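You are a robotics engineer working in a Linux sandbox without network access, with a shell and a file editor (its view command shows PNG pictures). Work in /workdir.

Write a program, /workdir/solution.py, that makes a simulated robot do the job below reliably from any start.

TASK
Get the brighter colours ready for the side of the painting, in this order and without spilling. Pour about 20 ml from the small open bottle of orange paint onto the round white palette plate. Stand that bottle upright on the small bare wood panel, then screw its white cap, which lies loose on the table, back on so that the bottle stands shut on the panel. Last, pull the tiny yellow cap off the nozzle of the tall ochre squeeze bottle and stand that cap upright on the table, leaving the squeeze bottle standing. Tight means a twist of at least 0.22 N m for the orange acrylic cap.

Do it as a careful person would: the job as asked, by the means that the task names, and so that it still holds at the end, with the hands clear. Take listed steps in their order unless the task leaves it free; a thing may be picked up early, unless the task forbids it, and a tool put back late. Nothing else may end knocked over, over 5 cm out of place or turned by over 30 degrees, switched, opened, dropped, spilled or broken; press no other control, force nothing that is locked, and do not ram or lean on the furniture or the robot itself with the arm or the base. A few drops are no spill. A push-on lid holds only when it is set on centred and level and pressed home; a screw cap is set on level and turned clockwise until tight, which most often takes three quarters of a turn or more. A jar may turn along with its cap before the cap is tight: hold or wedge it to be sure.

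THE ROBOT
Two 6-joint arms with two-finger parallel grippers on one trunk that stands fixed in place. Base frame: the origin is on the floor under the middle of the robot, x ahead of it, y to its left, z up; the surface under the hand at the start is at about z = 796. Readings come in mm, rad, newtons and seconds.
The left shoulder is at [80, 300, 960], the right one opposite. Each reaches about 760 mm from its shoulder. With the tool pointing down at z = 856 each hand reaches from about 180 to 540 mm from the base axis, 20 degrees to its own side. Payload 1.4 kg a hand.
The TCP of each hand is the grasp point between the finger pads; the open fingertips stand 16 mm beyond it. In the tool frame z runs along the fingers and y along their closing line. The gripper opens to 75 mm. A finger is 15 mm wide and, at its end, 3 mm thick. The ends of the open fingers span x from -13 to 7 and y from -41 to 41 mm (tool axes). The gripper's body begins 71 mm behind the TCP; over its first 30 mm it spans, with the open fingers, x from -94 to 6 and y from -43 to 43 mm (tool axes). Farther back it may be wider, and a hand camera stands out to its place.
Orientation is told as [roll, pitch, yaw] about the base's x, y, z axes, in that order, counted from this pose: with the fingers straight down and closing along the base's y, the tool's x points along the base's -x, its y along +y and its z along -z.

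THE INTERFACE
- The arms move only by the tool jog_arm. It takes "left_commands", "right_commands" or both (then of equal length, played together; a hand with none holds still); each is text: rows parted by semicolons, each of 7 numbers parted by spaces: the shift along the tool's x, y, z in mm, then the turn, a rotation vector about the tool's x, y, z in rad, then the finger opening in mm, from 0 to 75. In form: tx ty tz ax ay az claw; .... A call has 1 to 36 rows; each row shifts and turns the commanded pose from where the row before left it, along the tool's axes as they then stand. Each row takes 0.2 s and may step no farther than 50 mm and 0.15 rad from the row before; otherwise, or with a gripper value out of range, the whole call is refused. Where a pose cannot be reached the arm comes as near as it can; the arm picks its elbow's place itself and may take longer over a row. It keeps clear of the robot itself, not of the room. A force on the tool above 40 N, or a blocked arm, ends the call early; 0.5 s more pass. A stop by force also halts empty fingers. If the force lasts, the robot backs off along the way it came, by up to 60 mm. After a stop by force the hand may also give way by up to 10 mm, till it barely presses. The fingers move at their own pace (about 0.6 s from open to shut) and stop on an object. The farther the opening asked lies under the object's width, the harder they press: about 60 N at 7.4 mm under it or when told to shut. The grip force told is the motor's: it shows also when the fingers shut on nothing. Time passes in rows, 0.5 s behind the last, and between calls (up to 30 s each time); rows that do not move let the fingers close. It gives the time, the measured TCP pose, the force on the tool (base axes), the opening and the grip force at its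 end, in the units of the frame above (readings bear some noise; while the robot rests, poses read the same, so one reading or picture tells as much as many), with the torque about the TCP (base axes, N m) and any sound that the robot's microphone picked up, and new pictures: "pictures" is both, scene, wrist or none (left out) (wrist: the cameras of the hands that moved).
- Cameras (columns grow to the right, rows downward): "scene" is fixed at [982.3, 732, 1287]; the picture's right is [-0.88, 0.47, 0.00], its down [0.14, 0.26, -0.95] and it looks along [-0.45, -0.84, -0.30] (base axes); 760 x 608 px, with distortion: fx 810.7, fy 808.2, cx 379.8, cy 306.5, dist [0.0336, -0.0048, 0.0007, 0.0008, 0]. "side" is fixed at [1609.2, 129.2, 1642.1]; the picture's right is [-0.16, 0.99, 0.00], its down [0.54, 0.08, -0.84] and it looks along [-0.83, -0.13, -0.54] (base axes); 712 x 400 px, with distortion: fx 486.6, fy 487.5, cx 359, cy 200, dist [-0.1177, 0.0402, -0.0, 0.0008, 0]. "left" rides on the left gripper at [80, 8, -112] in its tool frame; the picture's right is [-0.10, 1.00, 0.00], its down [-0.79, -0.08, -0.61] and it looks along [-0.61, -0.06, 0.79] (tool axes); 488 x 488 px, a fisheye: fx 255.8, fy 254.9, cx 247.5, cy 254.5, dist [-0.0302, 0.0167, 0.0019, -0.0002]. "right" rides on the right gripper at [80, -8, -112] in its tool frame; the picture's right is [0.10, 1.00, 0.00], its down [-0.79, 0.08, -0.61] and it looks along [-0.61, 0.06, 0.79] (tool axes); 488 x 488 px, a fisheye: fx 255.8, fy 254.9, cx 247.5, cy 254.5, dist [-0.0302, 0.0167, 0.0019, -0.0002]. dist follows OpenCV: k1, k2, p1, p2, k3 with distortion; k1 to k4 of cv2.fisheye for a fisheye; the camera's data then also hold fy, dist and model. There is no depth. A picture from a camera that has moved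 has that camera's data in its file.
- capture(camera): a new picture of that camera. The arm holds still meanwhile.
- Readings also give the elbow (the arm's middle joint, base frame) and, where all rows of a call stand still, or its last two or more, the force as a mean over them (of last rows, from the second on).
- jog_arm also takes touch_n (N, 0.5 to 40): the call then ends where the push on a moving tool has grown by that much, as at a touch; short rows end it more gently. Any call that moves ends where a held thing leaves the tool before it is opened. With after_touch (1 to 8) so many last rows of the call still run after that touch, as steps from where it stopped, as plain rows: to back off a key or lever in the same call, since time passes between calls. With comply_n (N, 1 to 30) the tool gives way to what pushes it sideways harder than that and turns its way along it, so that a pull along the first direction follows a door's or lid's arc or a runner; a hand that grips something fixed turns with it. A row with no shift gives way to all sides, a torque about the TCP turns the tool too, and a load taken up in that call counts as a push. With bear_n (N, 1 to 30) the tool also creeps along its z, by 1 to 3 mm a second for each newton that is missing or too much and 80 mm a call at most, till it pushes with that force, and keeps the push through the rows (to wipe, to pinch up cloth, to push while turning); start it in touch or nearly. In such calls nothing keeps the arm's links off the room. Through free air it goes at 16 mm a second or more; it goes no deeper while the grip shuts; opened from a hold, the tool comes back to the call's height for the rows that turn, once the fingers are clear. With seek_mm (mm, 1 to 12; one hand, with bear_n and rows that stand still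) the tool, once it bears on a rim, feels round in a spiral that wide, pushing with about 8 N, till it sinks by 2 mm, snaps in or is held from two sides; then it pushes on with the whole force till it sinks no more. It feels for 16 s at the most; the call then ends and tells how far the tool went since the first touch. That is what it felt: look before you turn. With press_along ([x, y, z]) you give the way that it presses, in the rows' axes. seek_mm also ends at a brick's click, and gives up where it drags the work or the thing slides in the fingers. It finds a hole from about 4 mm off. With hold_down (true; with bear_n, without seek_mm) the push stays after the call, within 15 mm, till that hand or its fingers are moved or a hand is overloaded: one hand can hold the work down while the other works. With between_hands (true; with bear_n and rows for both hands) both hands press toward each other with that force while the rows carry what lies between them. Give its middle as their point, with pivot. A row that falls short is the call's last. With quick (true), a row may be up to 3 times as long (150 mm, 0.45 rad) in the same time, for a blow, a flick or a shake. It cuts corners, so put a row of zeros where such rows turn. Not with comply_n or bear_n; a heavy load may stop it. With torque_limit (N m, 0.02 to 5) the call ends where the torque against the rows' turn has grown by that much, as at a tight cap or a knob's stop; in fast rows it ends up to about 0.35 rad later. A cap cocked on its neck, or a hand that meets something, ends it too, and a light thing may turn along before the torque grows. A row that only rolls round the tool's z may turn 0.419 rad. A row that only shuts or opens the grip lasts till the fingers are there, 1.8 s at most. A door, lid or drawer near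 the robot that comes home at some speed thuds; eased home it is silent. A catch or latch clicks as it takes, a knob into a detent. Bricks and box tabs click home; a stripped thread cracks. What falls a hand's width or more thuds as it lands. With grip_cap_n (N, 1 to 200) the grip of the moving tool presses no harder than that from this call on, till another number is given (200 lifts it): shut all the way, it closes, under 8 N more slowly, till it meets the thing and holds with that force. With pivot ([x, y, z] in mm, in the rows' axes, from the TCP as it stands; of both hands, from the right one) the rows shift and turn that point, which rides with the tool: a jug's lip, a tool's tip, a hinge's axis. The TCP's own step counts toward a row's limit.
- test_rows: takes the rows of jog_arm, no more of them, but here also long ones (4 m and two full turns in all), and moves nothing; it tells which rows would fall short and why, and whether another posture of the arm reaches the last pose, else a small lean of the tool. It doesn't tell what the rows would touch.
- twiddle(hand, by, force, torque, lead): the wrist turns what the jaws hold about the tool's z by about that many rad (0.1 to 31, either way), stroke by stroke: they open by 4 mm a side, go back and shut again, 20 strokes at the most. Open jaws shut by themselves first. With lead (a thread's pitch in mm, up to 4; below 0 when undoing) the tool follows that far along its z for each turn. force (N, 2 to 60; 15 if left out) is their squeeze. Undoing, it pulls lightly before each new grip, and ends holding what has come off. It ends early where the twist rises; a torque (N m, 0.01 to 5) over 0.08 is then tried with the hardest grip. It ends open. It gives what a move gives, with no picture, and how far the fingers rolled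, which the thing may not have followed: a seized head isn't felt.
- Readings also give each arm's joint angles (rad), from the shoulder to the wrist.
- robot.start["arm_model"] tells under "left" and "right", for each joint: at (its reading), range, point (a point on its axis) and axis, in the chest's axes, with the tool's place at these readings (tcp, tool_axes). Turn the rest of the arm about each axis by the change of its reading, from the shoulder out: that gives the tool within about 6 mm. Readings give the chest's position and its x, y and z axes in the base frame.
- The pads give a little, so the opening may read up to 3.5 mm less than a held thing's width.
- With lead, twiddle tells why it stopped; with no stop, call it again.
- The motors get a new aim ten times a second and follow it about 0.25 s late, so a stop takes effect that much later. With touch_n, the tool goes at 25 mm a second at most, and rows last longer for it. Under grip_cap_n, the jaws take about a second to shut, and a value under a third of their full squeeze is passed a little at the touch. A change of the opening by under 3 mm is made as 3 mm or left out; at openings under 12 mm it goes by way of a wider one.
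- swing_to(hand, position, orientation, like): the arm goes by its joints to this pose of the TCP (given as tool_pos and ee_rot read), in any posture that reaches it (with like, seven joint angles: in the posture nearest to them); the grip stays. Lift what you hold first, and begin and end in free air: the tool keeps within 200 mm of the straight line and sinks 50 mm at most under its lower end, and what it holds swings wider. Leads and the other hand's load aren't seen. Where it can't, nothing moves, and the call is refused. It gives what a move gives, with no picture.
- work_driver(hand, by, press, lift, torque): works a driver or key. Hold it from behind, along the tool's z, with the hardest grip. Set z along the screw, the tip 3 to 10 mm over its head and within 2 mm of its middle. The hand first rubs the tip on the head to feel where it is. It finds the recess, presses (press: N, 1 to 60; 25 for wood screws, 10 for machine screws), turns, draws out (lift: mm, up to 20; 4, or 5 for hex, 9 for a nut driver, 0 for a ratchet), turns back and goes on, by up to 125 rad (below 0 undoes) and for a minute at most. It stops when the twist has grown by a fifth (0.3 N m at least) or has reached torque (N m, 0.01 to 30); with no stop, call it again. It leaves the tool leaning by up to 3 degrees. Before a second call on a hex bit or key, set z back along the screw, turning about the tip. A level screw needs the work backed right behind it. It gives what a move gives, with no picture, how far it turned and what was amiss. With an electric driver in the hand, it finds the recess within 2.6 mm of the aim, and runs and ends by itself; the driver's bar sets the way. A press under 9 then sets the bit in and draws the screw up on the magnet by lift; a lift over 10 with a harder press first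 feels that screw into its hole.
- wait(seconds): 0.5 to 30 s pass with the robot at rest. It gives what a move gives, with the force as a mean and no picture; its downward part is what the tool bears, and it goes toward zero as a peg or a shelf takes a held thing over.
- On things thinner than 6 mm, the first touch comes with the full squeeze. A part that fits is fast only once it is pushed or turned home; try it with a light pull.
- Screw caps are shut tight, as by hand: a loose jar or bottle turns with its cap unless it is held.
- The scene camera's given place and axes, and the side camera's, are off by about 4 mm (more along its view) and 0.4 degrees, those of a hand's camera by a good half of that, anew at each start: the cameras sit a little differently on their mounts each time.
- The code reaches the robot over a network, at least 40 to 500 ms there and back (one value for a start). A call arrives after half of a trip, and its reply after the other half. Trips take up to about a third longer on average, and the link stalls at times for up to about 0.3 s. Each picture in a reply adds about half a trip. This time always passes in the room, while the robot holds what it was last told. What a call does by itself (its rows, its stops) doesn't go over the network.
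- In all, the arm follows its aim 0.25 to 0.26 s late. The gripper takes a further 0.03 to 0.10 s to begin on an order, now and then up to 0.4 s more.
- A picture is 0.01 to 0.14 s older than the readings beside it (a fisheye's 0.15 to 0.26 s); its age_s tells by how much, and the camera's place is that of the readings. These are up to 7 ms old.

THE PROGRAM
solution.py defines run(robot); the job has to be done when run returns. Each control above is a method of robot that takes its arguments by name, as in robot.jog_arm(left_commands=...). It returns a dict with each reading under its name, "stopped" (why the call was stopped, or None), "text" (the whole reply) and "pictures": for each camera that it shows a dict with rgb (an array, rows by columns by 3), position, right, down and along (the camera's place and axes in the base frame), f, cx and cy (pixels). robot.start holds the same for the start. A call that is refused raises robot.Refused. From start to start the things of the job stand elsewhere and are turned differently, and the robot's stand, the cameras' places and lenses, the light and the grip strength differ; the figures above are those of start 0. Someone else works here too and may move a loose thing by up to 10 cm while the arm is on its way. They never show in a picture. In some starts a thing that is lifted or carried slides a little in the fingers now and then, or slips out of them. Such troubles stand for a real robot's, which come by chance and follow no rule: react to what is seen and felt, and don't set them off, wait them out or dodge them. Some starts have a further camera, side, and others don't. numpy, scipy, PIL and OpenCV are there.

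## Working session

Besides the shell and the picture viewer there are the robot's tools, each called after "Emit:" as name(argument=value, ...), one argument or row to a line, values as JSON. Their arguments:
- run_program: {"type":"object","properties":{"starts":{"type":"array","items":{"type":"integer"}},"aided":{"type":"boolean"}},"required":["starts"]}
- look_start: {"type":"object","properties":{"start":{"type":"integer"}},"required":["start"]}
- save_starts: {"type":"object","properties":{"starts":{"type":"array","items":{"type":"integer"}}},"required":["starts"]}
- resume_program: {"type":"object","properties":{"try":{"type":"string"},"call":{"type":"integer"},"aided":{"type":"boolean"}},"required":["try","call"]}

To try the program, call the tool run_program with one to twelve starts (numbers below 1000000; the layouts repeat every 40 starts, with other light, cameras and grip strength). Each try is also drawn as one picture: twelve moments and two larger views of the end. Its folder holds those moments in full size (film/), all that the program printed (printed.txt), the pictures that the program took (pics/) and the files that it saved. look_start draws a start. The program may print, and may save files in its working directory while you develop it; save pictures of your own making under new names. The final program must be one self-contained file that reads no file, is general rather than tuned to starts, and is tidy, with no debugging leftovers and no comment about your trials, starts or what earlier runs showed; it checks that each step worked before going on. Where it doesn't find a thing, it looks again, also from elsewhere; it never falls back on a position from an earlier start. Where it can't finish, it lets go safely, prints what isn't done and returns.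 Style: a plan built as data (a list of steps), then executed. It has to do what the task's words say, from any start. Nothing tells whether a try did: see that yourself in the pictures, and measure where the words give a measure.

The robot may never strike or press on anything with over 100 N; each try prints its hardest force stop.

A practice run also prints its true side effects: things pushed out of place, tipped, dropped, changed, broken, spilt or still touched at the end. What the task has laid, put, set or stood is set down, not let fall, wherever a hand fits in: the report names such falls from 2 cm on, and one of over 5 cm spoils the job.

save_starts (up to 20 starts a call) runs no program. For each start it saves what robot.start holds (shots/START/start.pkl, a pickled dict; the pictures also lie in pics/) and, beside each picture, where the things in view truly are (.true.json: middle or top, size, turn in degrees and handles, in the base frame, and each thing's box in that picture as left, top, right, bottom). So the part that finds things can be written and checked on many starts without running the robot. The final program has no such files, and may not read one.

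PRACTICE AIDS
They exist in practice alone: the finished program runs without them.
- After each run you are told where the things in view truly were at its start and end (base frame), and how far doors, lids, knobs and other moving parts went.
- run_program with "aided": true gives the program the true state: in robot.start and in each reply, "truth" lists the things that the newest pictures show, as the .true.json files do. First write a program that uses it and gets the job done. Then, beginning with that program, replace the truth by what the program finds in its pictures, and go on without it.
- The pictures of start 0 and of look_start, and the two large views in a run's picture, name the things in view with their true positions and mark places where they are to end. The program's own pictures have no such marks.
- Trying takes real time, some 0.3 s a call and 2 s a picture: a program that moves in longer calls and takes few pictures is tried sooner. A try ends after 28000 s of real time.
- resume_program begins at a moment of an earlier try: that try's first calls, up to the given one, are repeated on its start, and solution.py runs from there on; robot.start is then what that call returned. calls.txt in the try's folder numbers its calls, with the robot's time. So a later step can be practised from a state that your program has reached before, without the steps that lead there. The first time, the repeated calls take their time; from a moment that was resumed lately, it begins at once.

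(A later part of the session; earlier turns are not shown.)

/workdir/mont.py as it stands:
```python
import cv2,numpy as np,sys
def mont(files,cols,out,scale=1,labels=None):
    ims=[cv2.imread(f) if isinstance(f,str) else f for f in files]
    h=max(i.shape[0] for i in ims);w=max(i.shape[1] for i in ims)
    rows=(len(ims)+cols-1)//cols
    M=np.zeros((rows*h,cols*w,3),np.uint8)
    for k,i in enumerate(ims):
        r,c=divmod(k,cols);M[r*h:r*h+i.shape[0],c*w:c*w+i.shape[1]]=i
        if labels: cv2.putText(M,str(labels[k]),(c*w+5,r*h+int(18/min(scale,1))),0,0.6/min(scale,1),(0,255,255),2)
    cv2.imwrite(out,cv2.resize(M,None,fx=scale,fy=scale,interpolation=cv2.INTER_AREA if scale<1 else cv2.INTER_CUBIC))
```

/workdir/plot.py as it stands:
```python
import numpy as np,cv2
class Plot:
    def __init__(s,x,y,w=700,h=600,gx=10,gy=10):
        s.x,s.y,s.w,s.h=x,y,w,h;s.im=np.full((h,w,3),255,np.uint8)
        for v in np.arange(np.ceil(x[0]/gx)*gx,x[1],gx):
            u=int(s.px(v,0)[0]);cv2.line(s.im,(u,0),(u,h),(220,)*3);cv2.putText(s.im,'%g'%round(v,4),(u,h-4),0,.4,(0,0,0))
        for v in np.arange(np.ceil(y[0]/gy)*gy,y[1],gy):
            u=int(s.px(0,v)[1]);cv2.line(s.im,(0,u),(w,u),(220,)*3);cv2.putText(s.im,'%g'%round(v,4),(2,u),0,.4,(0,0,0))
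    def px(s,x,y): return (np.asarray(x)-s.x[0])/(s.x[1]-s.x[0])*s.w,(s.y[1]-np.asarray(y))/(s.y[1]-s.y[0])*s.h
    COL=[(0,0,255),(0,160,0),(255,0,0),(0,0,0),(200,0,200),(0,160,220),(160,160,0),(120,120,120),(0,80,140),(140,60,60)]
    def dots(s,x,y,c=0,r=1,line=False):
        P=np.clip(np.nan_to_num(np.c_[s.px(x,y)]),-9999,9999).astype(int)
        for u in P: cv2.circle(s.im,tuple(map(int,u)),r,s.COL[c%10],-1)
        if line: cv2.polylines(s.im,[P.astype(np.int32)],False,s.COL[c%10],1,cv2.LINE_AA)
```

```bash
cd /workdir && cat src/80_caps.py src/90_run.py dev/trace.py; ls dev; cat src/30_shapes.py
```

```text
# ---------------------------------------------------------------- the two caps

FINGER_CORNER = np.array([5.6, 0, 16.0])    # the fingers' lowest point when the tool dips

# How a cap is taken from above: the tool's dip, the fingers' opening and force, and the
# height of their lowest point over the cap's rim.
Pinch = namedtuple("Pinch", "dip opening force rise")
CAP_PINCH, TIP_PINCH = Pinch(50, 50, 30, 3.5), Pinch(46, 32, 15, 1.5)
SCREW_FORCE, STROKE_STEP = 50, 2


def pinched(foot, heading, pinch):
    """The tool pose at which the fingers lie round a cap that stands on foot."""
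    axes = aim(heading, pinch.dip)
    return pose(foot + pinch.rise * UP - axes @ FINGER_CORNER, axes)


def top_way(foot, heading, pinch):
    """Tool poses that lead from above onto a cap that stands on foot."""
    grasp = pinched(foot, heading, pinch)
    return [shifted(grasp, up * UP - back * level(heading)) for back, up in ((35, 65), (8, 24), (0, 0))]


def pinch_cap(job, name, host, rim, pinch):
    """Close the right hand on a cap whose rim() goes with the place of the thing named host."""
    arm, headings = job.right, range(-80, 101, 5)
    for _ in range(4):
        job.find(host)
        foot = rim()
        heading = headings[job.best(arm, [top_way(foot, heading, pinch) for heading in headings], 0,
                                    f"reach the {name}", opening=pinch.opening, ignore=("table", host))]
        arm.opening = pinch.opening
        job.travel(arm, top_way(foot, heading, pinch)[0])
        if job.approach(arm, host, lambda: top_way(rim(), heading, pinch), 1.3):
            arm.grip(0, pinch.force)
            shape = THINGS[name].shape
            if abs(arm.gap + 1 - 2 * shape.radius) < 3:
                job.belief.put(name, pose(rim() + UP * shape.height / 2), spread(1.5, 1), "right")
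                return
            arm.grip(pinch.opening)
            arm.go(*top_way(foot, heading, pinch)[1::-1], pace=12)
    raise Failed(f"the fingers did not close on the {name}")


def take_cap(job):
    pinch_cap(job, "cap", "cap", lambda: foot_of(job, "cap"), CAP_PINCH)
    job.right.go(shifted(job.right.goal, 30 * UP), pace=8)
    job.check_hold("cap")


def mouth(job):
    return carry(job.belief.place("bottle"), UP * BOTTLE.height / 2)


def stroke_range(job):
    """The headings, from the first to the last, of the widest clockwise stroke that has room."""
    headings = np.arange(110, -61, -5)
    ways = np.array([[pinched(mouth(job) - CAP.height * UP, heading, CAP_PINCH)] for heading in headings])
    merits = job.merits(job.right, ways, enough=20, opening=40, ignore=("table", "bottle", "cap"))
    spans = [(first, last) for first in range(len(headings))
             for last in range(first + 4, min(first + 15, len(headings)))]
    first, last = max(spans, key=lambda span: merits[span[0]:span[1] + 1].min() + 1.5 * (span[1] - span[0]))
    return headings[first], headings[last]


def seat_cap(job):
    arm, belief = job.right, job.belief
    heading = stroke_range(job)[0] - 5

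    def over_mouth(height):
        return stood(job, "cap", mouth(job) + height * UP, heading)

    job.travel(arm, over_mouth(35), pace=15)
    for height in (35, 8, 5, 5):
        arm.settle(over_mouth(height))
        job.sight.track(job.check_hold("cap"), "bottle")
        view = job.look("left")
        job.sight.track(view, "bottle")
    arm.settle(over_mouth(4), 1)
    job.look("right")
    down = arm.command[:3, :3].T @ -UP
    arm.send([arm.command], rest=4, bear_n=6, seek_mm=5, press_along=down.tolist(), pictures="both")
    print(arm.reply["text"][:600])
    arm.rest_here()


def screw_cap(job):
    arm, belief = job.right, job.belief
    first, last = stroke_range(job)
    for stroke in range(12):
        start = arm.goal
        turns = np.radians(np.arange(STROKE_STEP, first - last - 4, STROKE_STEP))
        stopped = arm.follow([swung(start, mouth(job), -turn * UP) for turn in turns], torque_limit=0.35,
                             pictures="both")
        if stopped:
            print(arm.reply["text"][:400])
            break
        arm.grip(40)
        arm.go(*[swung(start, mouth(job), -turn * UP) for turn in turns[::-4]], start)
        arm.settle(start)
        arm.grip(0, SCREW_FORCE)
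    arm.grip(CAP_PINCH.opening)
    belief.put("cap", pose(mouth(job) - 6 * UP), spread(2, 1))
    arm.go(shifted(arm.tool, 50 * UP), pace=12)


def let_go_of_bottle(job):
    arm = job.left
    arm.grip(OPEN)
    back = -unit(arm.tool[:3, 2] * [1, 1, 0])
    arm.go(shifted(arm.tool, 50 * back + 8 * UP), shifted(arm.tool, 90 * back + 40 * UP), pace=12)
    job.look("left")
    job.look("scene")


def pull_tip(job):
    arm = job.right
    pinch_cap(job, "tip", "squeeze",
              lambda: carry(job.belief.place("squeeze"), UP * (SQUEEZE.height / 2 - TIP.height)), TIP_PINCH)
    start = arm.goal
    for height in (3, 6, 9, 12, 15, 20, 25, 30):
        arm.go(shifted(start, height * UP), pace=2, pictures="both")


PLAN = [
    ("find the things", survey, {}),
    ("take the orange bottle", take_bottle, {}),
    ("pour 20 ml on the plate", pour, {"millilitres": 20}),
    ("stand the bottle on the panel", stand_bottle, {}),
    ("hold the bottle with the left hand", hold_bottle, {}),
]


def run(robot):
    job = Job(robot)
    for index, (title, step, arguments) in enumerate(PLAN):
        try:
            step(job, **arguments)
        except (Failed, robot.Refused) as error:
            print(f"Could not {title}: {error}.")
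            print("Not done:", "; ".join(later for later, _, _ in PLAN[index:]))
            return
    print("All done.")


# ======== practice only ========
import pickle as _pk, threading as _th, os as _os, sys as _sys, faulthandler as _fh, time as _tm, traceback as _tb, copy as _cp
np.set_printoptions(suppress=True,precision=1,linewidth=200)
_NAMES={'bottle':'orange acrylic bottle','squeeze':'yellow paint squeeze bottle','cap':'orange acrylic cap','panel':'bare wood panel','plate':'palette plate','roll':'paper towel roll','tip':'nozzle cap','pail':'water pail'}
_LOG=[];_TRUTH={};_J=[None];_N=[0];_BASE=[0];_OUT=[]
def _p(*a): _OUT.append(' '.join(str(x) for x in a))
class _Spy:
    def __init__(s,r): s._r=r;s.start=r.start;s.Refused=r.Refused;s._note('start',{},r.start)
    def _note(s,k,kw,r):
        for t in r.get('truth',[]) or []: _TRUTH[t['name']]=t
        r=dict(r)
        if 'pictures' in r: r['pictures']={n:{**p,'rgb':cv2.imencode('.png',p['rgb'])[1]} for n,p in r['pictures'].items()}
        _LOG.append(('call',k,kw,r))
    def __getattr__(s,k):
        def f(**kw):
            r=getattr(s._r,k)(**kw);_N[0]+=1;s._note(k,kw,r);return r
        return f
def _wrap(cls,name,after):
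    f=getattr(cls,name)
    def g(self,*a,**k):
        r=f(self,*a,**k);after(self,r,*a,**k);return r
    setattr(cls,name,g)
def _a_send(s,r,*a,**k):
    qc=solve(s.hand,s.command)[0];_LOG.append(('send',s.hand,qc,s.joints,s.drag.copy(),s.load,r))
    _p(' #%d'%_N[0],s.hand[0],'t',s.reply['time'],'tcp',s.tool[:3,3],'cmd-q',np.degrees(qc-s.joints),'gap',s.gap,'F',s.reply[s.hand+'_wrist_force'],'M',s.reply[s.hand+'_wrist_torque'],{a:b for a,b in k.items() if a!='rest'} or '',r or '')
_wrap(Arm,'send',_a_send)
def _a_go(s,r,*g,**k): _OUT[-1]+=' off %s'%(difference(g[-1],s.tool)*[1,1,1,57.3,57.3,57.3])
_wrap(Arm,'go',_a_go)
_fuse=Belief.fuse
def _fuse2(s,view,name,fit,floor,gate=25.):
    m=difference(fit.pose,s.seen(view,name))*[1,1,1,57.3,57.3,57.3];r=_fuse(s,view,name,fit,floor,gate)
    _p('   fuse #%d'%_N[0],view.name,name,'share %.2f n %d'%(fit.share,fit.count),m,'' if r else 'REJECTED');_LOG.append(('fuse',_N[0],view.name,name,fit,r));return r
Belief.fuse=_fuse2
def _a_notice(s,r,view,name):
    if not r:_p('   notice #%d'%_N[0],view.name,name,'no',[(round(o.weight,2),o.fit.pose[:2,3].round().tolist()) for o in s.sightings[name] if o.view is view])
_wrap(Sight,'notice',_a_notice)
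_wrap(Belief,'put',lambda s,r,name,place,*a,**k:_p('   put',name,place[:3,3],a[1:] or k))
_wrap(Space,'route',lambda s,r,*a,**k:_p('   route',[x[:3,3].round().tolist() for x in r]))
_init=Job.__init__
def _init2(s,r): _J[0]=s;_init(s,r)
Job.__init__=_init2
def _errors():
    b=_J[0].belief;o=[]
    for n in b.base:
        t=_TRUTH.get(_NAMES.get(n))
        if t and 'centre' in t: o.append('%s %s'%(n,(b.at(n)-t['centre']).round().astype(int).tolist()))
    return ' '.join(o)
def _stepper(title,step):
    def f(job,**k):
        st={a:v for a,v in vars(job).items() if a not in('robot','arms','left','right','space','sight')}
        arms={h:{a:v for a,v in vars(m).items() if a not in('robot','belief','reply')} for h,m in job.arms.items()}
        _LOG.append(('state',title,_N[0],_pk.dumps(({a:(vars(v) if a=='belief' else v) for a,v in st.items()},arms,set(job.sight.sure)))))
        _p('==',title,'call',_N[0]);t=_tm.time();c=_N[0]
        try: return step(job,**k)
        except Failed as e: _p('FAILED',e);print('  failed:',title,'-',e,'(call %d)'%_N[0]);raise
        finally:
            _p('-- err',_errors(),'| %.0fs'%(_tm.time()-t),*[h[0]+str(np.degrees(job.belief.part(h+' joints'))) for h in HANDS])
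    return f
PLAN=[(p[0],_stepper(*p[:2]),*p[2:]) for p in PLAN]
_run=run
def _save():
    open('trace.txt','w').write('\n'.join(_OUT)+'\n');_pk.dump([tuple(tuple(v) if isinstance(v,Fit) else v for v in e) for e in _LOG],open('log.pkl','wb'))
def run(robot,_limit=2400):
    def bark():
        print('WATCHDOG',flush=True);_save();_fh.dump_traceback(file=_sys.__stderr__);_os._exit(3)
    for x in(_LOG,_OUT,_TRUTH):x.clear()
    _N[0]=_BASE[0];tm=_th.Timer(_limit,bark);tm.daemon=True;tm.start()
    try: _run(_Spy(robot))
    except Exception: print(_tb.format_exc()[-1200:]);_p(_tb.format_exc())
    finally: tm.cancel();_save()
_pop=paint_on_plate
def paint_on_plate(job,view):
    r=_pop(job,view);_p('   paint',r and round(r,1),'lean %.1f'%lean(job.belief.place('bottle')));return r
base.py
cam.py
dog.py
dump.py
dumpall.py
e1.py
e2.py
e3.py
e4.py
e5.py
e6.py
fit.py
kin.py
p1.py
plan0.py
trace.py
vis.py


# ---------------------------------------------------------------- the things' shapes

class Shape:
    """Something with an outline; its origin is its middle."""
    own = False
    turns = (0,)

    def probes(self, eye):
        """Points to sample for a quick match, with the eye in the x z plane: inside and outside."""
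        points, outward, plain = self.outline(pose(), eye)
        pick = np.flatnonzero(~plain)
        pick = pick[np.argsort(np.arctan2(points[pick, 1], points[pick, 2] - points[pick, 0]))]
        pick = pick[::max(1, len(pick) // 32)]
        depth = np.clip(self.radius / 6, 1.5, 8) * outward[pick]
        return np.stack([points[pick] - depth, points[pick] + depth])

    def match(self, view, pixels):
        """How well each pair of probes suits the shape, from -1 to 1."""
        inside, outside = sample(view.like[self.colour], pixels)
        if self.colour != "white":
            return inside - outside
        step = np.subtract(*sample(view.logs, pixels))
        cooler = np.clip((step[..., 2] - step[..., 1]) / 0.05, -1, 1)
        return inside * (ramp(step[..., 1], 0.02, 0.12) + cooler * outside) / 2


class Turned(Shape):
    """A solid of revolution about z, from its profile of (height, radius)."""

    def __init__(self, colour, profile, spacing, plain=()):
        self.colour, self.spacing, self.plain = colour, spacing, plain
        self.profile = np.array(profile, float)
        self.height, self.radius = self.profile.max(0)

    def radius_at(self, height):
        heights = self.profile[:, 0] + np.arange(len(self.profile)) * 1e-4
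        return np.interp(height, heights, self.profile[:, 1], left=-1, right=-1)

    def outline(self, place, eye):
        """Points on the outline seen from eye, their outward normals, and which lack the colour."""
        axis = place[:3, 2]
        foot = place[:3, 3] - axis * self.height / 2
        eye_height = (eye - foot) @ axis
        toward = unit(eye - foot - eye_height * axis)
        distance = (eye - foot) @ toward
        rows = []
        for (low, r0), (high, r1) in zip(self.profile[:-1], self.profile[1:]):
            if high - low < 1.5:
                continue
            flare = (r1 - r0) / (high - low)
            spacing = self.spacing / (2 if r0 < 0.7 * self.radius else 1)
            count = max(1, round(np.hypot(high - low, r1 - r0) / spacing))
            for share in (np.arange(count) + 0.5) / count:
                height, radius = low + share * (high - low), r0 + share * (r1 - r0)
                cosine = (radius + flare * (eye_height - height)) / (distance + 1e-9)
                if abs(cosine) < 1:
                    rows += [(height, radius, side * np.arccos(cosine), flare, 0) for side in (-1, 1)]
        for height, radius in self.profile:
            count = max(12, int(8 * radius / self.spacing))
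            rows += [(height, radius, (k + 0.5) * 2 * np.pi / count, 0, 1) for k in range(count)]
        height, radius, angle, flare, ring = np.array(rows).T
        radial = np.cos(angle)[:, None] * toward + np.sin(angle)[:, None] * np.cross(axis, toward)
        points = foot + height[:, None] * axis + radius[:, None] * radial
        across = np.cross(points - eye, np.cross(axis, radial))
        across *= np.sign((across * radial).sum(1))[:, None]
        outward = unit(np.where(ring[:, None] > 0, across, radial - flare[:, None] * axis))

        depths = np.linspace(-1, 1, 81)
        depths *= np.abs(depths) * self.radius * 3
        free = np.ones(len(points), bool)
        for gap in np.array([1, 4]) * max(0.15, self.radius * 0.006):
            beside = points + gap * outward
            line = (beside - foot)[:, None] + depths[:, None] * unit(beside - eye)[:, None]
            along = line @ axis
            off = np.sqrt(np.maximum((line * line).sum(-1) - along * along, 0))
            free &= ~(off < self.radius_at(along)).any(1)
        free |= self.creases(height, eye_height)
        plain = np.zeros(len(points), bool)
        for low, high in self.plain:
            plain |= (height > low) & (height <= high)
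        return points[free], outward[free], plain[free]

    def creases(self, height, eye_height):
        """Which rim points show as edges though they lie within the outline."""
        return False

    def hull(self, place):
        ring = np.array([level(heading) for heading in range(0, 360, 20)])
        return carry(place, np.vstack([radius * ring + (height - self.height / 2) * UP
                                       for height, radius in self.profile]))


class Lid(Turned):
    """A white cap: an even, bright, cool disc over a darker wall, on a pale ground."""

    def creases(self, height, eye_height):
        return (height == self.height) & (eye_height > 2 * self.height)

    def probes(self, eye):
        ring = np.array([level(heading) for heading in range(15, 360, 30)])
        top = UP * self.height / 2
        wall = np.array([level(heading) for heading in np.linspace(-50, 50, 12)])
        return np.stack([top + 0.75 * self.radius * ring, top + 1.25 * self.radius * ring,
                         self.radius * wall - top / 3, 2.3 * self.radius * ring - top])

    def match(self, view, pixels):
        disc, beside, wall, ground = sample(view.logs, pixels)
        step = disc - beside
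        brighter = band(step[..., 1], -0.02, 0.08, 0.8, 1.2)
        cooler = np.clip((disc - ground) @ [0, -20, 20], -1, 1)
        shaded = ramp(np.median(ground[..., 1], 1, keepdims=True) - wall[..., 1], -0.05, 0.1)
        uneven = np.abs(disc[..., 1] - np.median(disc[..., 1], 1, keepdims=True))
        dark = ramp(disc[..., 1] - ground[..., 1], 0.6, 1)
        white = sample(view.like["white"], pixels[0])
        return white * (brighter + cooler + shaded) / 3 - np.minimum(3 * uneven, 1) - dark / 2


def polyline(corners, spacing):
    """Evenly spread points along a chain of corners, and the chain's direction at each."""
    points, tangents = [], []
    for a, b in zip(corners[:-1], corners[1:]):
        count = max(1, round(np.linalg.norm(b - a) / spacing))
        points += [a + (b - a) * (k + 0.5) / count for k in range(count)]
        tangents += [unit(b - a)] * count
    return np.array(points), np.array(tangents)


class Board(Shape):
    """A flat rectangular board."""
    turns = range(0, 180, 10)

    def __init__(self, colour, width, length, height):
        self.colour, self.height, self.radius = colour, height, min(width, length) / 2
        signs = np.array([(1, 1, 1), (-1, 1, 1), (-1, -1, 1), (1, -1, 1), (1, 1, 1)])
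        self.corners = signs * [width / 2, length / 2, height / 2]

    def outline(self, place, eye):
        points, tangents = polyline(carry(place, self.corners), 6)
        outward = np.cross(tangents, place[:3, 2])
        facing = ((eye - points) * outward).sum(1) > 0
        return points - facing[:, None] * self.height * place[:3, 2], outward, np.zeros_like(facing)

    def probes(self, eye):
        return super().probes(UP * 1e3)


class Fingers(Shape):
    """The ends of the two fingers as their own hand's camera sees them; the origin is the TCP."""
    own, colour = True, "black"
    EDGE = np.array([(-28.8, 0, -19), (-5.8, 0, 15.1), (5.2, 0, 16.2),
                     (5.6, 3.4, 15.6), (6.2, 6.8, -11.6), (6.7, 19, -41.6)], float)

    def __init__(self, opening):
        self.opening = opening

    def outline(self, place, eye):
        points, outward = [], []
        for side in (1, -1):
            corners = carry(place, (self.EDGE + [0, self.opening / 2, 0]) * [1, side, 1])
            along, tangents = polyline(corners, 2)
            points.append(along)
            outward.append(side * unit(np.cross(tangents, along - eye)))
        points = np.vstack(points)
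        return points, np.vstack(outward), np.zeros(len(points), bool)

    def hulls(self, place):
        """Convex point sets that cover the fingers and the gripper's body."""
        tip = np.vstack([self.EDGE[:5], (6, 0, -12)])
        root = np.vstack([self.EDGE[[0, 4]], (-25, 0, -12), (6, 0, -12), (6, 0, -60),
                          (6, 27, -58), (6, 27, -68), (-60, 0, -62)])
        sets = [(part + [0, self.opening / 2, 0]) * [1, side, 1]
                for part in (tip, root) for side in (1, -1)]
        sets.append([(7, y, z) for y in (-50, -25, 0, 25, 50) for z in (-65, -96)])
        sets.append([(-20, y, z) for y in (-30, 30) for z in (-90, -130, -180)])
        return [carry(place, points) for points in sets]


BOTTLE = Turned("orange", [(0, 21), (4, 23.8), (92, 23.8), (96.5, 22.3), (114.5, 13.3), (114.5, 14.7),
                           (116.7, 14.7), (116.7, 11.8), (133, 11.8)],
                4, plain=[(13, 40), (56, 80), (113, 117)])
SQUEEZE_PROFILE = [(0, 29.6), (3.2, 31.5), (144, 31.5), (154.5, 26.3), (158.6, 23.2), (165.5, 13),
                   (165.5, 14.5), (179.2, 14.5), (179.2, 9), (183.9, 8), (188, 4.9), (199.5, 3.3)]
SQUEEZE = Turned("ochre", SQUEEZE_PROFILE + [(199.5, 4.3), (210.3, 4.4)], 6, plain=[(158, 178)])
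CAP = Lid("white", [(0, 15), (16, 15)], 2.5)
TIP = Turned("ochre", [(0, 4.3), (10.8, 4.4)], 1)
PLATE = Turned("white", [(0, 122.5), (3, 122.5)], 12)
ROLL = Turned("white", [(0, 40), (279, 40)], 9)
PAIL = Turned("blue", [(0, 72), (112, 88)], 9, plain=[(105, 112)])
PANEL = Board("wood", 127, 152, 9)


def likeness(view, shape, places):
    """For a shape standing at each place (x, y, z, turn): how well it matches the picture."""
    scores = np.zeros(len(places))
    toward = view.eye - places[:, :3]
    distance = np.linalg.norm(toward, axis=1)
    heading = places[:, 3] if len(shape.turns) > 1 else np.arctan2(toward[:, 1], toward[:, 0])
    groups = np.round(7 * np.arcsin(toward[:, 2] / distance)) + 100 * np.round(2 * np.log(distance))
    for group in np.unique(groups):
        index = np.flatnonzero(groups == group)
        probes = shape.probes(np.array([np.hypot(*toward[index, :2].T).mean(), 0, toward[index, 2].mean()]))
        turn = rot(-heading[index, None] * UP)
        pixels = view.pixel(places[index, None, :3] + probes[:, None] @ turn)
        seen = sample(view.clear, pixels[:2]).prod(0)
        scores[index] = (shape.match(view, pixels) * seen).sum(1) / np.maximum(seen.sum(1), 0.7 * seen.shape[1] + 1)
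    return scores


def search(view, shape, floor, centre, radius, tries=4):
    """Fits of a shape that stands at height floor near centre, as (merit, fit), the best first."""
    steps = np.arange(-radius, radius, np.clip(shape.radius / 5, 2, 10))
    x, y, turn = (v.ravel() for v in np.meshgrid(centre[0] + steps, centre[1] + steps, np.radians(shape.turns)))
    places = np.column_stack([x, y, 0 * x + floor + shape.height / 2, turn])
    size = view.focal[0] * shape.radius / np.linalg.norm(places[:, :3] - view.eye, axis=1)
    usable = (np.abs(view.pixel(places[:, :3]) - view.centre) < view.centre + size[:, None]).all(1)
    usable &= (size > 5) & (size < view.focal[0]) & (np.hypot(x - centre[0], y - centre[1]) < radius)
    places, found = places[usable], []
    scores = likeness(view, shape, places)
    for _ in range(tries):
        if not len(scores) or scores.max() < 0.1:
            break
        best = scores.argmax()
        guess = pose(places[best, :3], rot(places[best, 3] * UP))
        fit = fit_outline(view, shape, guess, spread([25, 25, 8], [1, 1, 10]), 4)
        if fit:
            found.append((scores[best] + fit.share, fit))
        scores[np.linalg.norm(places[:, :3] - places[best, :3], axis=1) < min(2 * shape.radius, 50)] = -1
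    return sorted(found, key=lambda entry: -entry[0])
```

```bash
cd /workdir && cat dev/p1.py; cat core.py; cat ed.py; cat resume.py; ls runs
```

```text
PLAN=[("find the things", survey, {}),("take the orange bottle", take_bottle, {}),("stand the bottle on the panel", stand_bottle, {}),
 ("hold the bottle with the left hand", hold_bottle, {}),("take the cap",take_cap,{}),("seat",seat_cap,{}),("screw",screw_cap,{}),("let go",let_go_of_bottle,{})]
import glob,pickle,json,time,sys
for _f in sorted(glob.glob('/workdir/src/*.py')): exec(compile(open(_f).read(),_f,'exec'))
from mont import mont
from plot import Plot
np.set_printoptions(suppress=True,precision=2,linewidth=170)
def bgr(a): return np.ascontiguousarray(a[...,::-1])
def T0(s):
    T={}
    for f in glob.glob(f'/workdir/shots/{s}/pics/*.true.json'):
        for t in json.load(open(f))['things']: T[t['name']]=t
    return T
def shot(s): return pickle.load(open(f'/workdir/shots/{s}/start.pkl','rb'))
def draw(im,view,shape,place,col=(0,255,0),k=1,o=(0,0)):
    for u in view.pixel(shape.outline(place,view.eye)[0]): cv2.circle(im,tuple(np.round(((u-o)*k+(k-1)/2)*16).astype(int).tolist()),12,col,-1,cv2.LINE_AA,4)
def crop(view,c,half,k,fits=()):
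    u=np.round(view.pixel(c)).astype(int)-half;im=cv2.warpAffine(bgr(view.rgb),np.array([[k,0,-u[0]*k+(k-1)/2],[0,k,-u[1]*k+(k-1)/2]],float),(int(2*half*k),)*2,flags=cv2.INTER_CUBIC)
    for i,(sh,pl) in enumerate(fits): draw(im,view,sh,pl,[(0,255,0),(255,0,255),(255,255,0)][i%3],k,u)
    return im
NAMES={'bottle':'orange acrylic bottle','squeeze':'yellow paint squeeze bottle','cap':'orange acrylic cap','panel':'bare wood panel','plate':'palette plate','roll':'paper towel roll'}
def ideal(s):
    "a Job whose belief holds the truth"
    class R: start=shot(s)
    j=Job(R);t=T0(s)
    for n,k in THINGS.items():
        if n=='tip':continue
        c=np.array(t[NAMES[n]]['centre']) if n!='pail' else np.array(t['palette plate']['centre'])+([50,-196,40] if s!=24 else [-196,-50,40])
        j.belief.put(n,pose([c[0],c[1],k.floor+k.shape.height/2],rot(UP*np.radians(t[NAMES[n]]['yaw'] if n=='panel' else 0))),spread(3 if n not in('roll','pail') else 10,1));j.sight.sure.add(n)
    return j
def setarm(j,h,T,gap=None):
    a=j.arms[h];a.joints=solve(h,T)[0];j.belief.moved(h,a.joints)
    if gap:a.gap=gap
def log(run): return pickle.load(open(f'/workdir/runs/{run}/log.pkl','rb'))
def pic(p): return {**p,'rgb':cv2.imdecode(p['rgb'],1)}
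def calls(run):
    "call number -> (name, kw, reply)"
    return [e[1:] for e in log(run) if e[0]=='call']
def img(C,n,cam): return bgr(pic(C[n][2]['pictures'][cam])['rgb'])
class Stop(BaseException):pass
class Replay:
    "returns the logged replies in order"
    class Refused(Exception):pass
    def __init__(s,run,n,last):
        s.C=calls(run);s.first=s.n=n;s.last=last;s.base=([e[2] for e in log(run) if e[0]=='state'] or [0])[0]
        s.start=s.reply(0)
    def reply(s,i):
        r=dict(s.C[i][2]);r['pictures']={k:pic(p) for k,p in r.get('pictures',{}).items()};return r
    def __getattr__(s,k):
        def f(**kw):
            s.n+=1
            if s.n>s.last or s.n-s.base>=len(s.C) or s.C[s.n-s.base][0]!=k: raise Stop((s.n,k))
            return s.reply(s.n-s.base)
        return f
def restore(run,title,last=9999):
    e=[e for e in log(run) if e[0]=='state' and e[1].startswith(title)][0]
    r=Replay(run,e[2],last);j=Job(r);st,arms,sure=pickle.loads(e[3])
    for a,v in st.items():
        if a=='belief': vars(j.belief).update(v)
        else: setattr(j,a,v)
    for h,d in arms.items(): vars(j.arms[h]).update(d)
    j.sight.sure=set(sure);return j
def play(j,step,**k):
    try: step(j,**k)
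    except (Stop,Failed) as e: print('stop',repr(e))
def rep(f,*pairs):
    f='/workdir/'+(f if '/' in f else 'src/'+f);s=open(f).read()
    for a,b in zip(pairs[::2],pairs[1::2]):
        assert s.count(a)==1,(s.count(a),a);s=s.replace(a,b)
    open(f,'w').write(s)
"resume.py RUN title-prefix [extra files]: build a solution that resumes from a logged step"
import sys,pickle,base64,zlib,subprocess
run,title=sys.argv[1:3]
L=pickle.load(open(f'/workdir/runs/{run}/log.pkl','rb'))
e=[e for e in L if e[0]=='state' and e[1].startswith(title)][0]
subprocess.run(['./build.sh',*sys.argv[3:]],cwd='/workdir')
open('/workdir/solution.py','a').write(f'''
import base64 as _b64, zlib as _zl
_STATE=_pk.loads(_zl.decompress(_b64.b64decode({base64.b64encode(zlib.compress(e[3]))!r})))
_BASE[0]={e[2]}
def _init3(s,r):
    r.start.setdefault('pictures',{{}});_init2(s,r);st,arms,sure=_STATE
    for a,v in st.items():
        if a=='belief': vars(s.belief).update(v)
        else: setattr(s,a,v)
    for h,d in arms.items(): vars(s.arms[h]).update(d)
    s.sight.sure=set(sure)
Job.__init__=_init3
_k=[i for i,p in enumerate(PLAN) if p[0].startswith({title!r})]
PLAN=PLAN[_k[0]:] if _k else PLAN[-1:]
''')
print('resume',run,'call',e[2])
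003_start32
004_start1
005_start1
006_start1
006_start12
006_start32
006_start7
007_start1
007_start12
007_start32
007_start7
008_start15
008_start2
008_start24
008_start25
008_start33
008_start38
008_start6
008_start9
009_start1
009_start6
010_start1
010_start12
010_start19
010_start6
011_start1
011_start12
011_start19
011_start6
012_start0
012_start24
012_start33
013_start3
013_start44
014_start44
014_start84
015_start3
015_start9
016_start16
016_start4
017_start4
```

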